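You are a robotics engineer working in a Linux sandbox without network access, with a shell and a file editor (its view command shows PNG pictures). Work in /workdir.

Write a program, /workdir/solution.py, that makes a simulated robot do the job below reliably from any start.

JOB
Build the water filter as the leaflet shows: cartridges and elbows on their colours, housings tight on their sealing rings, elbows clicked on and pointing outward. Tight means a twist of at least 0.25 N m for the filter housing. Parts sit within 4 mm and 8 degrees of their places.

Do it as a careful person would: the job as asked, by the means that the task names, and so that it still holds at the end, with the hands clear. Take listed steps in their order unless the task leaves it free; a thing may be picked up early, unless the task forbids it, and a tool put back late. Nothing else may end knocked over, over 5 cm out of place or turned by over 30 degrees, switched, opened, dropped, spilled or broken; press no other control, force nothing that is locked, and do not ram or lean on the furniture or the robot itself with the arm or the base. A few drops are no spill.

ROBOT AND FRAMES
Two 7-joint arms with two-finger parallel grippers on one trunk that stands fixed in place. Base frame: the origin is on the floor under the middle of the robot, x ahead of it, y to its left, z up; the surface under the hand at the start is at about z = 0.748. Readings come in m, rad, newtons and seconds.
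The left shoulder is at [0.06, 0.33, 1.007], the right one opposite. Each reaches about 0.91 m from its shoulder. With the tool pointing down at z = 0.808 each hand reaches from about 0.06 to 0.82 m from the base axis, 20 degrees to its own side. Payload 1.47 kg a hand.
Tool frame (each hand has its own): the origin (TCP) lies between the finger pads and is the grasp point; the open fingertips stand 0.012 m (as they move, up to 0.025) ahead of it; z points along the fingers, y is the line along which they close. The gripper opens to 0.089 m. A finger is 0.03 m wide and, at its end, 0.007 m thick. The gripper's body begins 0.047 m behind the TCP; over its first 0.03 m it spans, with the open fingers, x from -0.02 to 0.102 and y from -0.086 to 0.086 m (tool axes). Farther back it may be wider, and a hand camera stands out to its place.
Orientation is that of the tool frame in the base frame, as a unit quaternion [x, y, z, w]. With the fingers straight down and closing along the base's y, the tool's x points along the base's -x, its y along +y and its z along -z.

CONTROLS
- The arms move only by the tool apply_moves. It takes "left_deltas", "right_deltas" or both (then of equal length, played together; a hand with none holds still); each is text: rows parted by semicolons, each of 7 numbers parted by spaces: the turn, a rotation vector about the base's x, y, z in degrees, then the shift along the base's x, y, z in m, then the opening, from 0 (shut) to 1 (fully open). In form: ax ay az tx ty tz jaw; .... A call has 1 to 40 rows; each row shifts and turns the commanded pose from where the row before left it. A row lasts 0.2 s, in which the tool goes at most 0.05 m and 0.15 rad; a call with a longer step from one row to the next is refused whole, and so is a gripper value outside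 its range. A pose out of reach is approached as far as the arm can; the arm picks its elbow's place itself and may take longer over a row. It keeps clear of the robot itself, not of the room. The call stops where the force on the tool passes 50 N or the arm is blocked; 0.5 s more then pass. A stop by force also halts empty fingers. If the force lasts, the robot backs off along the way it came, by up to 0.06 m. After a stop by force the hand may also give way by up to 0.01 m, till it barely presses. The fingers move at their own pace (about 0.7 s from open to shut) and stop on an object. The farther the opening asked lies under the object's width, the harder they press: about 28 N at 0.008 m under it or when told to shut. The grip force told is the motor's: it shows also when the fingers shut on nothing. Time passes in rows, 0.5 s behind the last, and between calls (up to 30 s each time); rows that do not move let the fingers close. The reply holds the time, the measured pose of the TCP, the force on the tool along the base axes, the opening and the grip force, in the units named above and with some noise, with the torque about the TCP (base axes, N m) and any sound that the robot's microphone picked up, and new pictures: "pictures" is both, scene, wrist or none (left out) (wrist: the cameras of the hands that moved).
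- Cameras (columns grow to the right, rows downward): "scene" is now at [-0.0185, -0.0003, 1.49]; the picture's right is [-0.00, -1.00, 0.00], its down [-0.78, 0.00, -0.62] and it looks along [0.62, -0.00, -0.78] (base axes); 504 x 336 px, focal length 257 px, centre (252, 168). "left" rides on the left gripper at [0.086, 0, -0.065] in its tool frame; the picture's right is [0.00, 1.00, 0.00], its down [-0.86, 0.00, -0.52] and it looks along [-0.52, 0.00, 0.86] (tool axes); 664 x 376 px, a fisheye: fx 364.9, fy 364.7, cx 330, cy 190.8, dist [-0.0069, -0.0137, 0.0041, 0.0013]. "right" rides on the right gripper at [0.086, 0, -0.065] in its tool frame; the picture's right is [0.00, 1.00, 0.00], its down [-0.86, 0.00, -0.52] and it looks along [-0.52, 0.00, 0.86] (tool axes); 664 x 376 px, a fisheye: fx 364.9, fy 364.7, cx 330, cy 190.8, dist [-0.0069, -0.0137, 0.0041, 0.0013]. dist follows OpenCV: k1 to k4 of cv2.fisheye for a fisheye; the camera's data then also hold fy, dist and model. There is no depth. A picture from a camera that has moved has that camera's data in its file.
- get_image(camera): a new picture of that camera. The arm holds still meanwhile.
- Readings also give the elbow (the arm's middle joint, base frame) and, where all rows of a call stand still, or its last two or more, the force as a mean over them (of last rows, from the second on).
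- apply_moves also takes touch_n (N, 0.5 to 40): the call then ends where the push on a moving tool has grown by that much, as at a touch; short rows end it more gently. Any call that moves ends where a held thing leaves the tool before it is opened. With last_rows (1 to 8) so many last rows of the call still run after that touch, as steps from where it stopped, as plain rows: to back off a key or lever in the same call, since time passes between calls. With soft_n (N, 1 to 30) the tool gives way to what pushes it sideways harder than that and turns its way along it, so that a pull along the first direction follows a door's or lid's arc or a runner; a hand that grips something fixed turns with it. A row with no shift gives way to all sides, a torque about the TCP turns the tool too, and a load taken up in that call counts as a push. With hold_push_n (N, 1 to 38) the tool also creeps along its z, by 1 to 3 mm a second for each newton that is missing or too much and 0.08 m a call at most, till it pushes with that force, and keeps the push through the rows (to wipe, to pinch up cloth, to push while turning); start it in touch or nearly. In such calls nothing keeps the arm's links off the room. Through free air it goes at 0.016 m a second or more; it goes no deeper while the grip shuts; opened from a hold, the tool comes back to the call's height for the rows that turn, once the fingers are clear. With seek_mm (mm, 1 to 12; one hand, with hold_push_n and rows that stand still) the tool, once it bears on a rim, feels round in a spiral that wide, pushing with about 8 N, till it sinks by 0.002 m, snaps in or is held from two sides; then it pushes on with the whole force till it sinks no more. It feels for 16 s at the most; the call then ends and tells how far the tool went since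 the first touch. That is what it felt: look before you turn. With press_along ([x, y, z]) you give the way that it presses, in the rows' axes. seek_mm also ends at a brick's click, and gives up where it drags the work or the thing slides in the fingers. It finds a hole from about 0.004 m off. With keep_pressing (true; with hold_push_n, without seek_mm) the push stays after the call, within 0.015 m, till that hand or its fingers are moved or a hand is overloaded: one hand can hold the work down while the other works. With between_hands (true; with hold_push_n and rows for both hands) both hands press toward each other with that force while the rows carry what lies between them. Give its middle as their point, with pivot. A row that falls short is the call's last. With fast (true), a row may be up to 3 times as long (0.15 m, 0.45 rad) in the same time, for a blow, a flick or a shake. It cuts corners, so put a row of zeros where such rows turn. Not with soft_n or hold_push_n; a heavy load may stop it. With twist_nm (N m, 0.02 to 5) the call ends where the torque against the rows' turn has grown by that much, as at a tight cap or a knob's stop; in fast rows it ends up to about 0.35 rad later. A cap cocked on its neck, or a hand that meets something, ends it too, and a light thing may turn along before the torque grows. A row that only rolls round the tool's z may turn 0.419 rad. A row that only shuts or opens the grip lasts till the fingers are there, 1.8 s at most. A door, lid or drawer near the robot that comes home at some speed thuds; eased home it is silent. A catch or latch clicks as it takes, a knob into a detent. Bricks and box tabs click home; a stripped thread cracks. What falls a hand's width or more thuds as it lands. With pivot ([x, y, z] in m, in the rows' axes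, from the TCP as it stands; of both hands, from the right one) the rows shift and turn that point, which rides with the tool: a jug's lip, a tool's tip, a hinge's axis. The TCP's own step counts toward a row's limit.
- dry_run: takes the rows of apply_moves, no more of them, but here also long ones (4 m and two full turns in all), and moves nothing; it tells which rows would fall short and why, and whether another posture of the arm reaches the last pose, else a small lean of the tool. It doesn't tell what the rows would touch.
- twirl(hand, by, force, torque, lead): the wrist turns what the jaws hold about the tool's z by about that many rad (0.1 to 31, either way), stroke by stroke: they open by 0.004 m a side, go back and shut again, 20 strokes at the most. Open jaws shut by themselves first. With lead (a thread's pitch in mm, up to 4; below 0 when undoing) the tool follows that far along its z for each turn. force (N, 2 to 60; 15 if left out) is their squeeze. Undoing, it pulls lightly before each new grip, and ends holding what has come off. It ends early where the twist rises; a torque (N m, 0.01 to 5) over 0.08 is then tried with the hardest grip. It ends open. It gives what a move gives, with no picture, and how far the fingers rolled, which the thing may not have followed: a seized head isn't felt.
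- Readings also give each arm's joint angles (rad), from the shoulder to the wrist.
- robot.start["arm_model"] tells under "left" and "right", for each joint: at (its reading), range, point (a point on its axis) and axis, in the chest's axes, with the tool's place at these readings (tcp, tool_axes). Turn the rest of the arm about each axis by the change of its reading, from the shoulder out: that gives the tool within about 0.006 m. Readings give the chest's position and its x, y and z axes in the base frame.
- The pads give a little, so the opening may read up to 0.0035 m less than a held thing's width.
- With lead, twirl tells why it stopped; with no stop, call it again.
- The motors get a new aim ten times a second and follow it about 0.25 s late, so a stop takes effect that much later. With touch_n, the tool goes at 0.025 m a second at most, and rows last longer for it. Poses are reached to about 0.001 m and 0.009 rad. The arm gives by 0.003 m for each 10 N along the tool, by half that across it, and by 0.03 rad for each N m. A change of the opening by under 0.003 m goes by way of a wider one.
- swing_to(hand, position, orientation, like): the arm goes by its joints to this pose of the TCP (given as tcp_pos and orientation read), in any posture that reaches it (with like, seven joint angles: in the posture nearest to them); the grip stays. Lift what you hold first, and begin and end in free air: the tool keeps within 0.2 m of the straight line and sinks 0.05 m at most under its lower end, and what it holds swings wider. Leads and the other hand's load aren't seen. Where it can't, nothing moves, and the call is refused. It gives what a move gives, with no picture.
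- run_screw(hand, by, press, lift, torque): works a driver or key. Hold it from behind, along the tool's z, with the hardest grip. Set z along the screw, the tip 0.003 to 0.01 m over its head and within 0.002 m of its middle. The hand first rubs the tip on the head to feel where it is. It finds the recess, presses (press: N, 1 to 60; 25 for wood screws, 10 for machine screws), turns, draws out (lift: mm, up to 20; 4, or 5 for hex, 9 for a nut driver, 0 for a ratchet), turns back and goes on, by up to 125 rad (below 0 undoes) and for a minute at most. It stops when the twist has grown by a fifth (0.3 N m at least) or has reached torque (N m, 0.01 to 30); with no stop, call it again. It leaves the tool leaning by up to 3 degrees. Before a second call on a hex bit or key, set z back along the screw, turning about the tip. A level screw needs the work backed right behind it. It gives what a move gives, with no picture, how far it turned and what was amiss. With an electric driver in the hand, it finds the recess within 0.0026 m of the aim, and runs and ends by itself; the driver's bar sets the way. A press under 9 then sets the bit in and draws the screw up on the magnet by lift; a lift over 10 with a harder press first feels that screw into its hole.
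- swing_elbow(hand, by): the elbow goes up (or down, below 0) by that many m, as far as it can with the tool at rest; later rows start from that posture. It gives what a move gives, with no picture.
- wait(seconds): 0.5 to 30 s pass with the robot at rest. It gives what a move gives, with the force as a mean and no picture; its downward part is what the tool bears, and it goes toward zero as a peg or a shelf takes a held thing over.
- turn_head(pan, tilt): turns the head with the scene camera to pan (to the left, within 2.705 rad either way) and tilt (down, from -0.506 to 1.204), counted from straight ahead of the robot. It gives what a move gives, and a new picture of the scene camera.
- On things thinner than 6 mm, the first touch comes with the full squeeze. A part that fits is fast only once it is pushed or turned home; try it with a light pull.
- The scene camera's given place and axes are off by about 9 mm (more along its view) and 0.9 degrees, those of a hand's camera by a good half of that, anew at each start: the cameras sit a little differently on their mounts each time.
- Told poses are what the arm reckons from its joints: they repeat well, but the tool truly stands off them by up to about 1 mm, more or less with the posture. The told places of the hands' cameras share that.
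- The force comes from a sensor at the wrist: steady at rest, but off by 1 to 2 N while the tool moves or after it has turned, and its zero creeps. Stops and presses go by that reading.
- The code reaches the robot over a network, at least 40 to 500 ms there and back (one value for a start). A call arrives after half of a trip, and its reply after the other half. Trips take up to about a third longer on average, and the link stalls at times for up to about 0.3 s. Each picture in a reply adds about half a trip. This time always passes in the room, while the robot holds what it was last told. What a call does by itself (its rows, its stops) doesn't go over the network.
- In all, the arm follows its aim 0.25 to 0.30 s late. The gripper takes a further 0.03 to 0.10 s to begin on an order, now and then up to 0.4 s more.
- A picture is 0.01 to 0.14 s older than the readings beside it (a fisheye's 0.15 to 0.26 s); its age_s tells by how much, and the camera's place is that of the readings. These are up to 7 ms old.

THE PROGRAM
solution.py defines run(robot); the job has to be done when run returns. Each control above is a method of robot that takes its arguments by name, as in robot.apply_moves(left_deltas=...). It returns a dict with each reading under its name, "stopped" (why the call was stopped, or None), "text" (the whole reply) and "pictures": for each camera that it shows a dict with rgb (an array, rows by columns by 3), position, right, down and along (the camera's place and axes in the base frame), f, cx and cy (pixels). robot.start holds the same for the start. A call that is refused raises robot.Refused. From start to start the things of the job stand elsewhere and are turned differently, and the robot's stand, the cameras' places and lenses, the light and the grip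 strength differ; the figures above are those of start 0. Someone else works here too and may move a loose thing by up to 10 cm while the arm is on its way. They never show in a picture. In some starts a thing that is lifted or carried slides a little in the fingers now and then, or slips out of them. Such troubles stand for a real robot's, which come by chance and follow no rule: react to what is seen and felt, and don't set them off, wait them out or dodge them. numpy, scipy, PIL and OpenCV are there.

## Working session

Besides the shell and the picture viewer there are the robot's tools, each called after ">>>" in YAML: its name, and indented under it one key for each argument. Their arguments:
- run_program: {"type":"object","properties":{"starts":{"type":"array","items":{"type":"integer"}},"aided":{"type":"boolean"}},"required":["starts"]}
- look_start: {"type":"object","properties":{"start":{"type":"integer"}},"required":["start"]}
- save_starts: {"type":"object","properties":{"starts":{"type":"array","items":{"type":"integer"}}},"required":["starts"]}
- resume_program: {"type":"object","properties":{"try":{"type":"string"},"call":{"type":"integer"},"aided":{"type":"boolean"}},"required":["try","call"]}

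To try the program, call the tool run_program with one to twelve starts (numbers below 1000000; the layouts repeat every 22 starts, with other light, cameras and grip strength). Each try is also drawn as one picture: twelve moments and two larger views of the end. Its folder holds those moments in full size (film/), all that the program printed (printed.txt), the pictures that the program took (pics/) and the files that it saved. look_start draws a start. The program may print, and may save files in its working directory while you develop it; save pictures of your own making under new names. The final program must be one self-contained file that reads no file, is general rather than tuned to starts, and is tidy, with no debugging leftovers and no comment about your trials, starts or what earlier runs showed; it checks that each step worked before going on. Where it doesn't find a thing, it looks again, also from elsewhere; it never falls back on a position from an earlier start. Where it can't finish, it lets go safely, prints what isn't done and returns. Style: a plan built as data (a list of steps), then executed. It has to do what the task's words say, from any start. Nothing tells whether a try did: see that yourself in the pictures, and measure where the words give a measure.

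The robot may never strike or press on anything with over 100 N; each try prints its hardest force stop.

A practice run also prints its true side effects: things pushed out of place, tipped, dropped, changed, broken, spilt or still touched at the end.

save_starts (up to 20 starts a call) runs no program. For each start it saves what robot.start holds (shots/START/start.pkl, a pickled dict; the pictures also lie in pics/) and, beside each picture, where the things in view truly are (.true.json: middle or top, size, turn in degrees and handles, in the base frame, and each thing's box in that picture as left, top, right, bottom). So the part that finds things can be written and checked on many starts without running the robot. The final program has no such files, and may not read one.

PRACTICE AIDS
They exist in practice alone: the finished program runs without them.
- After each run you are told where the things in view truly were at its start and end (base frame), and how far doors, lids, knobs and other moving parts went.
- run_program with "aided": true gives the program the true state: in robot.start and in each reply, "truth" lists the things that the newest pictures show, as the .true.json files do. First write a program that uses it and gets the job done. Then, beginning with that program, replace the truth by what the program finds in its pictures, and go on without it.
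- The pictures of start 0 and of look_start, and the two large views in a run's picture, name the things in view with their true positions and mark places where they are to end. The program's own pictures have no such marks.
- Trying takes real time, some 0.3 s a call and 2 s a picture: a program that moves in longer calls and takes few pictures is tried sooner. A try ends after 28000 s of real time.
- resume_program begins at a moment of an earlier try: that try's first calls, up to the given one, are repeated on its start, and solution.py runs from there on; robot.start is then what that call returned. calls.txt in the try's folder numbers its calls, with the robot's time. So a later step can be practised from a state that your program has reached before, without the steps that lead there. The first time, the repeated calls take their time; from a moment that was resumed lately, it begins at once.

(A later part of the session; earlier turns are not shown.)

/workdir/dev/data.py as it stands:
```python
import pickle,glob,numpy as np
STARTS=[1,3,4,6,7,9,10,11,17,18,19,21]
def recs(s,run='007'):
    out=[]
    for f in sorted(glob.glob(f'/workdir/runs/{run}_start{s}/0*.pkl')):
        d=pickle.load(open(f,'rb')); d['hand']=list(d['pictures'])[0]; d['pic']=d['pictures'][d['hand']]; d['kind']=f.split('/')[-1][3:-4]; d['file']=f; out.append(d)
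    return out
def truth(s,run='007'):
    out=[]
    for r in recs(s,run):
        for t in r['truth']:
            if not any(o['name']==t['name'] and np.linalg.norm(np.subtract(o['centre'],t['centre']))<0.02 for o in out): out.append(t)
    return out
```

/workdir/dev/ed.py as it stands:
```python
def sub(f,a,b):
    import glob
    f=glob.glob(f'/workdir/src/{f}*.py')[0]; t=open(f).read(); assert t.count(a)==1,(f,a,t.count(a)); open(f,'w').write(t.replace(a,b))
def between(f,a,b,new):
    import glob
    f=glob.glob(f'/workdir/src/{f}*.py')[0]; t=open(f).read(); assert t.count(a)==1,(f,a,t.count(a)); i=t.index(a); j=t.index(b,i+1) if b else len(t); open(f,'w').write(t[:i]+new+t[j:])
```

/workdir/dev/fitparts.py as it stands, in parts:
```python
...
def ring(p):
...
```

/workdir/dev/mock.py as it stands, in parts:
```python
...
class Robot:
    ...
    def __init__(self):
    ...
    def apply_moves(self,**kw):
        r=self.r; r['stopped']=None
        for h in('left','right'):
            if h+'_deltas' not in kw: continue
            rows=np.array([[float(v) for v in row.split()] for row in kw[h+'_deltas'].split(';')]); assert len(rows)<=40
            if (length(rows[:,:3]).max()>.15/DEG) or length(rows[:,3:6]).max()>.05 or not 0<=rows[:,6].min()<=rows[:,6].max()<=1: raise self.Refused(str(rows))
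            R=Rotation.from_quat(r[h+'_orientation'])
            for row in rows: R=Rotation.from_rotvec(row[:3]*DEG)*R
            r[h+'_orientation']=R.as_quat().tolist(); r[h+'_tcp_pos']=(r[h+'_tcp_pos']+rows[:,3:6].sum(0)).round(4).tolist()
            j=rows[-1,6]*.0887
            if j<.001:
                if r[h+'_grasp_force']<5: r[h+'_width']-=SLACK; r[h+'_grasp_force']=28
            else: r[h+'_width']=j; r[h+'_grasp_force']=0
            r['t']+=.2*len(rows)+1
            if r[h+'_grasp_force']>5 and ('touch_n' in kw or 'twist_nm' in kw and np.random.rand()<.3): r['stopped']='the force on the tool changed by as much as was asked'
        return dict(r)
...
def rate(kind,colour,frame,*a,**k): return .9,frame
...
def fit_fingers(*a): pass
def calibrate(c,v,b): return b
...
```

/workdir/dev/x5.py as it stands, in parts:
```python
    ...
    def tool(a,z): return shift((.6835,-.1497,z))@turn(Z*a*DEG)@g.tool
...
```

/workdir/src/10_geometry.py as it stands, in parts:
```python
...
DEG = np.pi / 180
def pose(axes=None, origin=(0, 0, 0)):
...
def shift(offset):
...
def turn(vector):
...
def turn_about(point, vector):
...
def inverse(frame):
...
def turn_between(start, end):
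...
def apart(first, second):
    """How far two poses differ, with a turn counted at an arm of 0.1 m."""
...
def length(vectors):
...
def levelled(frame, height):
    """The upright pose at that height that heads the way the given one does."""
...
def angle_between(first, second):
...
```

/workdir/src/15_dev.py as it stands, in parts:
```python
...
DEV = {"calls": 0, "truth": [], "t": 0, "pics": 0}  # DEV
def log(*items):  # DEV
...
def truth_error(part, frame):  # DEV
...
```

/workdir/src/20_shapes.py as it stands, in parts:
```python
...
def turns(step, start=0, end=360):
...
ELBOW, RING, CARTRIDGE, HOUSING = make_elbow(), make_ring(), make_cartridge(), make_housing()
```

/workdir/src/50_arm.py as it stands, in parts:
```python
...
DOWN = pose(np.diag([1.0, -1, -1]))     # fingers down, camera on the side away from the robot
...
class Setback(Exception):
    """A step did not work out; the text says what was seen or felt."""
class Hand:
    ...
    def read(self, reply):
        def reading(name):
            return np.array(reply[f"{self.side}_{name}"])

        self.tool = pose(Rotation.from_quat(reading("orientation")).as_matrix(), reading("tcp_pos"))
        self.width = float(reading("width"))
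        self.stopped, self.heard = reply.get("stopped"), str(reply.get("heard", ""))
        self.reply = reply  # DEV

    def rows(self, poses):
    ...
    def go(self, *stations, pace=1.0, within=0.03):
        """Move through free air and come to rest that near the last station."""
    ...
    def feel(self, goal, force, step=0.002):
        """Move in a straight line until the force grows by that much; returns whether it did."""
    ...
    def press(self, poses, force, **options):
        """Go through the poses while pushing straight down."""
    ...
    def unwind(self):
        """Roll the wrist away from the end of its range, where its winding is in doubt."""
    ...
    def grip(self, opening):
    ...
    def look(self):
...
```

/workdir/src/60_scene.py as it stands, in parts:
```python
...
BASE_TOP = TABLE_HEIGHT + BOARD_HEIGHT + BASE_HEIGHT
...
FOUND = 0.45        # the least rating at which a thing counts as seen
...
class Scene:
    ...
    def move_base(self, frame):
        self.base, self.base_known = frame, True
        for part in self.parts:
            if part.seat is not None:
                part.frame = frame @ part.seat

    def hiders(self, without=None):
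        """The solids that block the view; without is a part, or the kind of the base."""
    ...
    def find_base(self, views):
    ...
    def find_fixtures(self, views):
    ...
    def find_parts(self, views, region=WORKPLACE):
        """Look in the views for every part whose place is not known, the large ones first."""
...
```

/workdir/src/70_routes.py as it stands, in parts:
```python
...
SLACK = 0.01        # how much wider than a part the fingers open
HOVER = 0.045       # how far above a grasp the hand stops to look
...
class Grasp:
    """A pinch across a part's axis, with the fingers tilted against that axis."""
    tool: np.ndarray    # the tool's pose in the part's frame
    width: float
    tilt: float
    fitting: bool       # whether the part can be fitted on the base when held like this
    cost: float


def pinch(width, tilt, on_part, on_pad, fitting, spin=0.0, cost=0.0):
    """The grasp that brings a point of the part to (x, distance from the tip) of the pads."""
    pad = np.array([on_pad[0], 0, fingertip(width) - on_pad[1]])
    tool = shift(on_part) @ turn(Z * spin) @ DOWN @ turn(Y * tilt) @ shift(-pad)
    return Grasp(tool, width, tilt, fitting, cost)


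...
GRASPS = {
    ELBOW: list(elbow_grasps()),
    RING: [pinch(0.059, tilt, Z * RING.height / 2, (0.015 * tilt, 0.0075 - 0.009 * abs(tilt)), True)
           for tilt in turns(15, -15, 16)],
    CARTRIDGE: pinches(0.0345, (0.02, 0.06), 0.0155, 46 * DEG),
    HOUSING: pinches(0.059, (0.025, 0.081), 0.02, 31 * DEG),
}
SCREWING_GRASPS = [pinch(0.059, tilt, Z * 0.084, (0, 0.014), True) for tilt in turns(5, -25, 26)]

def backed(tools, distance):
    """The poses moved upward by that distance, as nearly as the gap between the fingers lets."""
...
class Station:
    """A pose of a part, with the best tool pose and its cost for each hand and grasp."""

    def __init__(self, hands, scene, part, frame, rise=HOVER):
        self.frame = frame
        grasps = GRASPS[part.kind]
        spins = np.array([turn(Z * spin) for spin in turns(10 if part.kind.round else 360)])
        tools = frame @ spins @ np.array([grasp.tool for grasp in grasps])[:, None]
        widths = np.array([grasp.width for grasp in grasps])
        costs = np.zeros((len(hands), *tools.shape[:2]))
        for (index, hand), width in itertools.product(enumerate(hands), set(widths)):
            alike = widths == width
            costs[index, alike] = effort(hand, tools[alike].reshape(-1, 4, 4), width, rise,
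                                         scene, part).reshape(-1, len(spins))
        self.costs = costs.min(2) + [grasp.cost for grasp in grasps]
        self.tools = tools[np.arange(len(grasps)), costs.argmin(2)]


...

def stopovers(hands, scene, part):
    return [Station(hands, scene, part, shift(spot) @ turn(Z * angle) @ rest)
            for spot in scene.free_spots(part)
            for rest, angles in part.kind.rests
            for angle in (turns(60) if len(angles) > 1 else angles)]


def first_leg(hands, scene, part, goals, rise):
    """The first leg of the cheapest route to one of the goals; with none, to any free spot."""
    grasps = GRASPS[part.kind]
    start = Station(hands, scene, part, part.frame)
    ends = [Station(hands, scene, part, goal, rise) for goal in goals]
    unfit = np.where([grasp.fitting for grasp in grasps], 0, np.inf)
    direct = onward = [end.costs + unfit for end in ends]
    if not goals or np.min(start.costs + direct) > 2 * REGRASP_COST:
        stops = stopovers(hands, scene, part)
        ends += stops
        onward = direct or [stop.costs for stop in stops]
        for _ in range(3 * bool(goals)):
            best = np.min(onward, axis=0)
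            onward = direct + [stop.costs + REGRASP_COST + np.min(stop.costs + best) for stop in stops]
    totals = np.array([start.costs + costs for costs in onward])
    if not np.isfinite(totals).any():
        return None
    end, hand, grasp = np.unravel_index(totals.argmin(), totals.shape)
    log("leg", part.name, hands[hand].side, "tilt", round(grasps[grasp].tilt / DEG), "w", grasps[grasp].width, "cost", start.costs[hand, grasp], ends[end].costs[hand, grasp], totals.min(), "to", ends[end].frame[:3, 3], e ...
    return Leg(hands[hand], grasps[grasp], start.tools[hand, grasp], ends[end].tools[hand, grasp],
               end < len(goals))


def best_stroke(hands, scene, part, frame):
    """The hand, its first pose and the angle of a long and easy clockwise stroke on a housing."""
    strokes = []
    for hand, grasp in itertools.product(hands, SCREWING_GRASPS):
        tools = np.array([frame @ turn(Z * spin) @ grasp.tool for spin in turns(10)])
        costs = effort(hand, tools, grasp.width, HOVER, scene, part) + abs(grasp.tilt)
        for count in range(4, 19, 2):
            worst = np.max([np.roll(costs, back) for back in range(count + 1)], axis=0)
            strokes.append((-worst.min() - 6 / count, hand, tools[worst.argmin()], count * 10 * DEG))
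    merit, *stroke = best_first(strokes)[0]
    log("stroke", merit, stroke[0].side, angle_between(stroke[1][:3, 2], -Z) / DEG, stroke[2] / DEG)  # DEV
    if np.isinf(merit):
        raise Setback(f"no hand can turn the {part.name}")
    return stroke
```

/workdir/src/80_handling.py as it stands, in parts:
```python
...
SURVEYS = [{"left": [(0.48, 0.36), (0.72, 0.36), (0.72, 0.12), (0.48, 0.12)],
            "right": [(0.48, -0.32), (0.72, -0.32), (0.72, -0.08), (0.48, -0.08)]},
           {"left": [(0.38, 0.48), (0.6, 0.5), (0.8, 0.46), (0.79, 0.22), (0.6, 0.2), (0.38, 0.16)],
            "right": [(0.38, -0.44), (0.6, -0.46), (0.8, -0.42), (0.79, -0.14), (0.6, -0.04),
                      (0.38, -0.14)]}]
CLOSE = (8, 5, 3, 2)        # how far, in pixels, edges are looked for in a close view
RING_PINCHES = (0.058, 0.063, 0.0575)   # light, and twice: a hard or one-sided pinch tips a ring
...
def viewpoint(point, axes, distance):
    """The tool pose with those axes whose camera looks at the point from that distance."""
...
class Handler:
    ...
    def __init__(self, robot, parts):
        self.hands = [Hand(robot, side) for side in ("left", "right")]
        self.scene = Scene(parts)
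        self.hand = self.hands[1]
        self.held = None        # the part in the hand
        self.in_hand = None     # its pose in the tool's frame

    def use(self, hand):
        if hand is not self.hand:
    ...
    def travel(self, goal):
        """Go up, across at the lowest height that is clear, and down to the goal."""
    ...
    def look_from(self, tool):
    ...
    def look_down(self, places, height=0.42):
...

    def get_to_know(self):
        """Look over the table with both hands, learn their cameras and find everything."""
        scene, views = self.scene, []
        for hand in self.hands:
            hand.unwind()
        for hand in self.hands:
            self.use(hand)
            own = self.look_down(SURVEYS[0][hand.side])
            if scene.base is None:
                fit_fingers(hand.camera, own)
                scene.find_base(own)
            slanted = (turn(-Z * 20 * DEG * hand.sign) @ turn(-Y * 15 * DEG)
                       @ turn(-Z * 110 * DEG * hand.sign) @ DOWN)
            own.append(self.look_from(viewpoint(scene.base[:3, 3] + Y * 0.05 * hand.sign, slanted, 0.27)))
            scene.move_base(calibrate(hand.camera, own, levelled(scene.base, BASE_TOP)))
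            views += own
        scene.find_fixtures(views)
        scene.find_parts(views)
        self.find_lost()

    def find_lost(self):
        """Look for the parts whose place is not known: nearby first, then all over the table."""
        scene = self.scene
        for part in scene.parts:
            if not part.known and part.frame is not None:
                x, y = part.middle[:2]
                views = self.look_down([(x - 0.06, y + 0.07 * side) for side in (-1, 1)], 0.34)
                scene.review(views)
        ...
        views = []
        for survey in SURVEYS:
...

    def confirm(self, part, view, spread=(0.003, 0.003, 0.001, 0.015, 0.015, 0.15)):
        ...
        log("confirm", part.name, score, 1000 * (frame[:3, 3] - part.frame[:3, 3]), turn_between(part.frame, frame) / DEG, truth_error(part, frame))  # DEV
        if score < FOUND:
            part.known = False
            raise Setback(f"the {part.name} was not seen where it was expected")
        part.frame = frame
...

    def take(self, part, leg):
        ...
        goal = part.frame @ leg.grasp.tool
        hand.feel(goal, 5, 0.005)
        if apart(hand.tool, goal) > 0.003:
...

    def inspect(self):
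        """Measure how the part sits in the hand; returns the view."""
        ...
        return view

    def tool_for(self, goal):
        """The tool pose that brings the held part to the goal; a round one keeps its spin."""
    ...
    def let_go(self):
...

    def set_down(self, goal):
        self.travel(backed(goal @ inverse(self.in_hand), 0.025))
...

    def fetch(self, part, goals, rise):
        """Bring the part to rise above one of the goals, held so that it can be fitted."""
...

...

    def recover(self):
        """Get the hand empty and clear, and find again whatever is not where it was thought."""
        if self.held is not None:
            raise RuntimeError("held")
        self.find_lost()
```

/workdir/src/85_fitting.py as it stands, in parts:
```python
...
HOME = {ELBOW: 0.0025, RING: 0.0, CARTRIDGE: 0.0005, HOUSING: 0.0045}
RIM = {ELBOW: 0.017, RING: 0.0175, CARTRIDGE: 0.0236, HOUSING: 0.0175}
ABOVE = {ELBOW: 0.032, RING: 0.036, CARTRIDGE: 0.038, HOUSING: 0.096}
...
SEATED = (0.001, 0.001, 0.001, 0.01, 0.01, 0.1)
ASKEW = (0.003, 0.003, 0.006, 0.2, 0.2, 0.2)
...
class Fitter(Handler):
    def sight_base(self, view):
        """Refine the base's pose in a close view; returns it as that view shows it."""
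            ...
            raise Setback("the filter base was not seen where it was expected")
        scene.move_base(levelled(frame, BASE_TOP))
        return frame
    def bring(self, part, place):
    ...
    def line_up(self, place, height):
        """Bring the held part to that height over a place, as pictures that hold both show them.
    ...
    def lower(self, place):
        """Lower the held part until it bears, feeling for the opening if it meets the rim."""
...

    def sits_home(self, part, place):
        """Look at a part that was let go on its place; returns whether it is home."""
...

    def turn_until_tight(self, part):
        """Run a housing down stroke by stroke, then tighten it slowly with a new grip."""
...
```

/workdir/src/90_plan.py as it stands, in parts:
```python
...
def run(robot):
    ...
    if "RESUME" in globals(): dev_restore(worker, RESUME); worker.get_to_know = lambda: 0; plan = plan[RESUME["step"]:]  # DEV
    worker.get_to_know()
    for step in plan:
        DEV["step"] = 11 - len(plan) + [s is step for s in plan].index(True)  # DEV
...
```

```bash
cd /workdir/dev; export OMP_NUM_THREADS=1 OPENBLAS_NUM_THREADS=1; python - <<'E'
from ed import *
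sub('70','''    def __init__(self, hands, scene, part, frame, rise=HOVER):
        self.frame = frame
        grasps = GRASPS[part.kind]
''','''    def __init__(self, hands, grasps, scene, part, frame, rise=HOVER):
        self.frame = frame  # DEV
''')
sub('70','''def stopovers(hands, scene, part):
    return [Station(hands, scene,''','''def stopovers(hands, grasps, scene, part):
    return [Station(hands, grasps, scene,''')
sub('70','Station(hands, scene, part, part.frame)','Station(hands, grasps, scene, part, part.frame)')
sub('70','Station(hands, scene, part, goal, rise)','Station(hands, grasps, scene, part, goal, rise)')
sub('70','stops = stopovers(hands, scene, part)','stops = stopovers(hands, grasps, scene, part)')
sub('70','''    tilt: float
    fitting: bool       # whether the part can be fitted on the base when held like this
    cost: float
''','''    fitting: bool       # whether the part can be fitted on the base when held like this
    cost: float
''')
sub('70','Grasp(tool, width, tilt, fitting, cost)','Grasp(tool, width, fitting, cost)')
sub('70','round(grasps[grasp].tilt / DEG)','round(np.arctan2(grasps[grasp].tool[2, 0], -grasps[grasp].tool[2, 2]) / DEG)')
between('80','        hand.feel(goal, 5, 0.005)','    def inspect','''        self.reach_round(part, goal)
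        for opening in RING_PINCHES if part.kind is RING else [0]:
            hand.grip(opening)
        if abs(hand.width - leg.grasp.width) > 0.004:
            part.known = part.seat is not None
            hand.shunned.append(goal)
            hand.grip(leg.grasp.width + SLACK)
            raise Setback(f"the fingers did not shut to the width of the {part.name}")
        self.held, self.in_hand = part, inverse(hand.tool) @ part.frame

    def reach_round(self, part, goal):
        self.hand.feel(goal, 5, 0.005)
        if apart(self.hand.tool, goal) > 0.003:
            part.known = part.seat is not None
            self.hand.shunned.append(goal)
            raise Setback(f"the fingers did not get round the {part.name}")

''')
sub('80','''        if score < FOUND:
            part.known = False
''','''        if score < FOUND:
            part.known = part.seat is not None
''')
between('80','    def set_down(self','    def fetch','''    def set_down(self, goal, looking=True):
        self.travel(backed(goal @ inverse(self.in_hand), 0.025))
        if looking:
            self.inspect()
            self.hand.go(shift(Z * 0.008) @ self.tool_for(goal), within=0.006)
        if not self.hand.feel(shift(-Z * 0.02) @ self.tool_for(goal), 2.5, 0.0015):
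            raise Setback(f"the {self.held.name} met no ground")
        self.let_go()

    def put_aside(self):
        """Set the held part down on a free spot, however it sits in the fingers."""
        grasp = Grasp(inverse(self.in_hand), self.hand.width, False, 0)
        stops = stopovers([self.hand], [grasp], self.scene, self.held)
        stop = min(stops, key=lambda stop: stop.costs[0, 0], default=None)
        if stop is None or np.isinf(stop.costs[0, 0]):
            raise Setback(f"no place was found to set the {self.held.name} down")
        self.set_down(stop.tools[0, 0] @ self.in_hand, looking=False)

''')
between('80','    def get_to_know','    def find_lost','''    def get_to_know(self):
        """Look over the table with both hands, learn their cameras and find everything."""
        scene, views, survey = self.scene, [], next(self.surveys)
        for hand in self.hands:
            self.use(hand)
            own = self.look_down(survey[hand.side])
            if not views:
                fit_fingers(hand.camera, own)
                scene.find_base(own)
            slanted = (turn(-Z * 20 * DEG * hand.sign) @ turn(-Y * 15 * DEG)
                       @ turn(-Z * 110 * DEG * hand.sign) @ DOWN)
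            own.append(self.look_from(viewpoint(scene.base[:3, 3] + Y * 0.05 * hand.sign, slanted, 0.27)))
            scene.move_base(calibrate(hand.camera, own, scene.base))
            views += own
        scene.find_fixtures(views)
        scene.find_parts(views)

    def look_round(self, point):
        return self.look_down([(point[0] - 0.06, point[1] + 0.07 * side) for side in (-1, 1)], 0.34)

''')
sub('80','''views = self.look_down([(x - 0.06, y + 0.07 * side) for side in (-1, 1)], 0.34)''','''self.use(self.hands[int(y < 0)] if abs(y) > 0.1 else self.hand)
                views = self.look_round(part.middle)''')
sub('80','''        self.in_hand = None     # its pose in the tool's frame
''','''        self.in_hand = None     # its pose in the tool's frame
        self.surveys = itertools.cycle(SURVEYS)
''')
between('80','    def recover(self',None,'''    def recover(self):
        """Get the hand empty, and find again whatever is not where it was thought."""
        hand, part, scene = self.hand, self.held, self.scene
        if part is not None and part.seat is not None:
            self.let_go()
        elif part is not None and (hand.emptied or hand.width < part.kind.radius):
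            part.frame, part.known, self.held = hand.tool @ self.in_hand, False, None
        if not scene.base_known:
            scene.find_base(self.look_round(scene.base[:3, 3]))
        if self.held is not None:
            self.put_aside()
        self.find_lost()
''')
sub('50','''        self.reply = reply  # DEV
''','''        self.emptied = "left the" in (self.stopped or "")
        self.reply = reply  # DEV
''')
sub('60','''        self.base, self.base_known = frame, True
        for part in self.parts:
            if part.seat is not None:
                part.frame = frame @ part.seat''','''        self.base, self.base_known = levelled(frame, BASE_TOP), True
        for part in self.parts:
            if part.seat is not None:
                part.frame = self.base @ part.seat''')
sub('85','scene.move_base(levelled(frame, BASE_TOP))','scene.move_base(frame)')
between('85','    def sits_home','    def turn_until_tight','''    def examine(self, part, place):
        """Find the pose of a part that was let go on its place."""
        view, kind = self.hand.look(), part.kind
        base = self.sight_base(view)
        rated = [rate(kind, part.colour, base @ place @ shift(Z * (HOME[kind] + rise)), [view],
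                      self.scene.hiders(part), spread, reaches=CLOSE, tries=tries)
                 for rise, spread, tries in ((0, SEATED, 32), (0.006, ASKEW, 120))]
        score, frame = rated[int(rated[1][0] > rated[0][0] + 0.06)]
        part.frame = self.scene.base @ inverse(base) @ frame
        part.known = score > 0.75 * FOUND or part.seat is not None
        off = inverse(base @ place @ shift(Z * HOME[kind])) @ frame  # DEV
        log("VERIFY", part.name, rated[0][0], rated[1][0], 1000 * off[:3, 3], turn_between(pose(), off) / DEG, truth_error(part, frame))  # DEV

    def is_home(self, part, place):
        off = inverse(self.scene.base @ place @ shift(Z * HOME[part.kind])) @ part.frame
        angle = angle_between(off[:3, 2], Z) if part.kind.round else length(turn_between(pose(), off))
        return part.known and length(off[:3, 3]) < 0.0035 and angle < 6 * DEG

    def accept(self, part, place):
        if not self.is_home(part, place):
            raise Setback(f"the {part.name} was not seen home on its place")
        part.seat = place @ shift(Z * HOME[part.kind])

    def slip_on(self, part, place):
        """Put a ring round its neck, or a cartridge on its post."""
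        if not self.is_home(part, place):
            self.bring(part, place)
            self.lower(place)
            self.let_go()
            self.examine(part, place)
        self.accept(part, place)

    def click_on(self, part, place):
        """Press an elbow on its spigot, try it with a light pull and swivel it outward."""
        if part.seat is None:
            self.bring(part, place)
            self.lower(place)
        else:
            self.take(part, first_leg(self.hands, self.scene, part, [part.frame], 0))
        hand, part.seat = self.hand, None
        for force in (15, 20, 26):
            hand.press([hand.aim] * 10, force)
            if "snap" in hand.heard:
                break
        if not hand.feel(shift(Z * 0.005) @ hand.aim, 3, 0.0007):
            raise Setback(f"the {part.name} came off at a light pull")
        part.seat = place @ shift(Z * HOME[ELBOW])
        for _ in range(3):
            seat = self.sight_base(self.inspect()) @ place
            angle = turn_between(hand.tool @ self.in_hand, seat)[2]
            if abs(angle) < 2.5 * DEG:
                break
            hand.go(turn_about(seat[:3, 3], Z * angle) @ hand.aim, pace=0.3)
        self.let_go()
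        self.examine(part, place)
        self.accept(part, place)

    def screw_on(self, part, place):
        """Put a housing over its cartridge and screw it down on the ring."""
        if part.seat is None:
            self.bring(part, place)
            bottom = self.line_up(place, ABOVE[HOUSING] - 0.002)
            if self.hand.feel(shift(Z * (RIM[HOUSING] + 0.006)) @ bottom, 4, 0.005):
                raise Setback(f"the {part.name} met something on its way over the cartridge")
            self.lower(place)
            self.let_go()
            part.seat = place @ shift(Z * HOME[HOUSING])
        self.turn_until_tight(part)
        self.examine(part, place)
        self.accept(part, place)

''')
sub('90','''    worker.get_to_know()
''','''    if "RESUME" in globals(): Hand.unwind = lambda self: 0  # DEV
    for hand in worker.hands:
        hand.unwind()
    worker.get_to_know()
''')
E
sed -i "s/('touch_n' in kw or 'twist_nm' in kw and np.random.rand()<.3): r\['stopped'\]='the force on/(kw.get('touch_n',4)!=4 or 'twist_nm' in kw and np.random.rand()<.6): r['stopped']='torque or the force on/" mock.py
cd ..; python dev/build.py; cd dev; (python mock.py 3 2>&1 | grep -E "=====|SETBACK|stroke|Error|line [0-9]|built|Not" | cut -c1-170 | head -40) & python t_plan.py | cut -d' ' -f1,5- | cut -c1-260; wait
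```

```text
===== red elbow red spigot
SETBACK the ring met no ground
SETBACK the ring met no ground
SETBACK the ring met no ground
SETBACK the ring met no ground
SETBACK the ring met no ground
SETBACK the ring met no ground
===== blue elbow blue spigot
SETBACK the ring met no ground
SETBACK the ring met no ground
SETBACK the ring met no ground
SETBACK the ring met no ground
SETBACK the ring met no ground
SETBACK the ring met no ground
===== ring white neck
SETBACK the ring met no ground
SETBACK the ring met no ground
SETBACK the ring met no ground
SETBACK the ring met no ground
SETBACK the ring met no ground
SETBACK the ring met no ground
===== ring black neck
SETBACK the ring met no ground
SETBACK the ring met no ground
SETBACK the ring met no ground
SETBACK the ring met no ground
SETBACK the ring met no ground
SETBACK the ring met no ground
===== ring blue neck
SETBACK the ring met no ground
SETBACK the ring met no ground
SETBACK the ring met no ground
SETBACK the ring met no ground
SETBACK the ring met no ground
SETBACK the ring met no ground
  File "/workdir/solution.py", line 1694, in run
  File "/workdir/solution.py", line 1684, in run
  File "/workdir/solution.py", line 1441, in recover
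  File "/workdir/solution.py", line 1398, in put_aside
  File "/workdir/solution.py", line 1388, in set_downmultiprocessing.pool.RemoteTraceback: 
"""
Traceback (most recent call last):
  File "/workdir/dev/t_plan.py", line 26, in one
    out+=f" {leg.hand.side[0]}{leg.grasp.tilt/DEG:.0f}"+(f"({e[0]:.1f},{e[1]:.1f})" if max(e)>1.2 else '')
                               ^^^^^^^^^^^^^^
AttributeError: 'Grasp' object has no attribute 'tilt'
"""

The above exception was the direct cause of the following exception:

Traceback (most recent call last):
  File "/workdir/dev/t_plan.py", line 33, in <module>
    for o,l in Pool(2).imap(one,a or range(22)): print(o); print(l if a else '',end='')
               ~~~~~~~~~~~~^^^^^^^^^^^^^^^^^^^^
AttributeError: 'Grasp' object has no attribute 'tilt'
```

```bash
cd /workdir/dev; export OMP_NUM_THREADS=1 OPENBLAS_NUM_THREADS=1; python - <<'E'
from ed import *
sub('80','''        if not self.hand.feel(shift(-Z * 0.02) @ self.tool_for(goal), 2.5, 0.0015):
            raise Setback(f"the {self.held.name} met no ground")
        self.let_go()
''','''        part = self.held
        self.hand.feel(shift(-Z * 0.02) @ self.tool_for(goal), 2.5, 0.0015)
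        self.let_go()
        if length(part.frame[:3, 3] - goal[:3, 3]) > 0.006:
            part.known = False
            raise Setback(f"the {part.name} did not meet the ground where it should")
        part.frame = shift(Z * (goal - part.frame)[2, 3]) @ part.frame
''')
E
sed -i 's/{leg.grasp.tilt\/DEG:.0f}/{np.arctan2(leg.grasp.tool[2,0],-leg.grasp.tool[2,2])\/DEG:.0f}/' t_plan.py
sed -i "s/^            j=rows\[-1,6\]/            if kw.get('touch_n')==2.5: r[h+'_tcp_pos'][2]+=.02\n            j=rows[-1,6]/" mock.py
cd ..; python dev/build.py; cd dev; (python mock.py 3 2>&1 | grep -E "SETBACK|stroke|Error|line [0-9]|built|Not" | cut -c1-170 | head -12) & python t_plan.py | sed 's/leaflet \[[^]]*\]//' | cut -c1-260; wait
```

```text
  File "/workdir/solution.py", line 1698, in run
  File "/workdir/solution.py", line 1686, in run
  File "/workdir/solution.py", line 1667, in attempt
  File "/workdir/solution.py", line 1585, in screw_on
  File "/workdir/solution.py", line 1592, in turn_until_tight
    hand, first, sweep = best_stroke(self.hands, self.scene, part, frame)
  File "/workdir/solution.py", line 1191, in best_stroke
AttributeError: 'Grasp' object has no attribute 'tilt'
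CRASH AttributeError("'Grasp' object has no attribute 'tilt'")
0  | e l0(0.2,1.5) | e l30(0.1,1.6) | r l0(0.9,1.9) | r l0(0.9,2.1) | r r0(0.9,2.1) | c l15 | c l15 | c l15 | h r-30 | h r30 | h r15 t=5
1  | e NONE | e l0(1.9,1.9) | r l0(1.2,1.9) | r l0(1.2,2.0) | r l0(1.0,2.3) | c l-45 | c l15 | c l15 | h r-30(0.9,1.2) | h r45 l15 | h r120 l-30 t=14
2  | e r30 l0(0.1,1.6) | e l15(1.8,1.9) | r l0(1.0,1.9) | r l0(1.0,2.2) | r r0(1.0,2.0) | c l15 | c l15 | c l135 | h r-30 | h r30 | h r60 r15 t=13
3  | e r15 l0(0.2,1.7) | e l60 r-15(0.4,1.5) | r l15(1.2,2.8) | r r15(1.1,2.8) | r r0(1.2,2.2) | c r135 | c l30 | c r30 | h r30 | h r-30 | h r15 t=10
4  | e l30(1.8,0.3) l0(0.0,1.5) | e l30(0.6,1.7) | r l0(1.1,2.1) | r l0(1.0,2.3) | r l15(1.0,2.8) | c l15 | c l135 | c l30 | h l15 | h l30 | h r30 t=6
5  | e l0(0.3,1.6) | e l15 r0(0.0,1.6) | r l0(1.0,1.9) | r l0(1.1,2.2) | r r0(1.0,2.0) | c l15 | c l15 | c l30 | h r-30(1.3,0.8) | h r105 l-30 | h r15 t=8
6  | e l-15(0.1,1.6) | e l-45 r15(0.4,1.6) | r l0(1.0,2.0) | r l0(1.1,2.3) | r r0(1.0,2.0) | c l15 | c l135 | c l30 | h r15 | h r-30(1.0,1.2) | h r105 r-30 t=9
7  | e r30(0.3,1.5) | e r0(0.0,1.5) | r l0(1.1,2.2) | r r0(2.9,2.0) | r r0(1.1,1.9) | c l15 | c l15 | c r15 | h r15 | h r-90 r-30 | h r105 r-30 t=8
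8  | e l-15(0.2,1.5) | e l45 r0(0.0,1.6) | r l0(0.9,2.0) | r l0(0.9,2.2) | r r0(0.9,2.2) | c l135 | c l15 | c l15 | h r30 | h r-30(0.8,1.8) | h r-30 t=6
9  | e l0(0.1,1.5) | e l15(0.2,1.4) | r l0(1.0,1.9) | r l0(1.0,1.9) | r l0(1.0,2.1) | c l0 | c l0 | c l30 | h r-30(0.9,1.3) | h l15 | h r30 t=3
10  | e r60 l-15(0.5,1.5) | e l60 l15(0.1,1.5) | r l0(1.1,1.9) | r l0(1.1,2.0) | r l0(1.1,2.3) | c l0 | c l15 | c l15 | h r30 | h l15 | h r15 t=10
11  | e r90 r60 l-15(0.1,1.5) | e l15(0.8,1.8) | r l0(1.0,1.9) | r l0(1.0,2.1) | r r0(1.1,2.1) | c l15 | c l120 l135 | c l15 | h r30 | h l15 | h r15 t=12
12  | e r15 l-15(0.6,1.5) | e l0(0.5,1.9) | r l0(0.9,1.9) | r l0(0.9,2.0) | r l0(1.0,2.3) | c l0 | c l15 | c l-90 l135 | h l15 | h l15 | h r15 t=11
13  | e l-15(0.1,1.5) | e l15 r-15(0.4,1.6) | r l0(0.9,2.3) | r l15(1.0,2.8) | r r15(1.0,2.8) | c l15 | c l15 | c l30 | h r30 | h r90 l-30 | h r30 t=8
14  | e r0 l-15(0.2,1.5) | e l45 r-15(0.2,1.6) | r l0(1.0,2.2) | r l15(1.0,2.8) | r r15(1.0,2.8) | c l15 | c l15 | c l30 | h r30 | h l15 | h r30 t=12
15  | e r30(0.2,1.8) | e l30(1.7,1.6) | r l0(1.0,1.9) | r l0(1.0,2.2) | r r0(1.0,2.0) | c l15 | c l15 | c l15 | h r-30 | h r30 | h r15 t=3
16  | e l0(0.0,1.5) | e l15(0.3,1.5) | r l0(2.0,1.9) | r l0(1.2,1.9) | r l0(1.3,2.1) | c l0 | c l15 | c l15 | h r30 | h l30 | h r15 t=3
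17  | e r0 r30(0.2,1.5) | e r-15(0.8,1.5) | r l0(1.1,2.1) | r r0(1.0,2.0) | r r0(1.0,1.9) | c r15 | c l15 | c l30 | h r15 | h r-30(1.3,0.9) | h r105 r-30 t=7
18  | e r15 l0(0.2,1.5) | e l30 l15(0.0,1.6) | r l0(1.1,2.0) | r l0(1.1,2.1) | r l0(1.0,2.3) | c l15 | c l15 | c l15 | h l15 | h l30 | h l30 t=10
19  | e r30 l0(0.1,1.5) | e l15 l30(0.2,1.6) | r l0(1.0,2.1) | r l15(1.8,2.8) | r l15(1.0,2.8) | c l15 | c l15 | c l15 | h l15 | h r45 l15 | h r30 t=13
20  | e r15(1.5,0.2) l0(0.3,1.6) | e l0 l30(0.2,1.8) | r l0(0.9,2.0) | r r0(1.0,2.2) | r r0(0.9,2.0) | c l15 | c l15 | c l-45 | h r-90 r-30 | h r30 | h r15 t=9
21  | e l30(0.4,1.7) | e l0 l-15(0.1,1.5) | r l0(1.0,2.1) | r l0(1.0,1.9) | r l0(1.0,1.9) | c l15 | c l90 l135 | c l15 | h r30 | h r15 | h r30 t=7
```

```bash
cd /workdir/dev; export OMP_NUM_THREADS=1 OPENBLAS_NUM_THREADS=1; python - <<'E'
from ed import *
sub('70','''(0, 0.014), True) for tilt in turns(5, -25, 26)]''','''(0, 0.014), True, cost=abs(tilt))
                   for tilt in turns(5, -25, 26)]''')
sub('70','abs(grasp.tilt)','grasp.cost')
E
cd ..; python dev/build.py; cd dev; for s in 3 19; do (python mock.py $s 2>&1 | grep -E "SETBACK|stroke|Error|line [0-9]|built|Not" | cut -c1-170 | head -12) & done; wait
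```

```text
stroke -1.586 right 20 100
stroke -1.785 left 20 80
stroke -1.402 right 5 140
The water filter is built.
stroke -1.398 left 10 120
stroke -1.156 left 0 180
stroke -1.951 left 15 100
The water filter is built.
```

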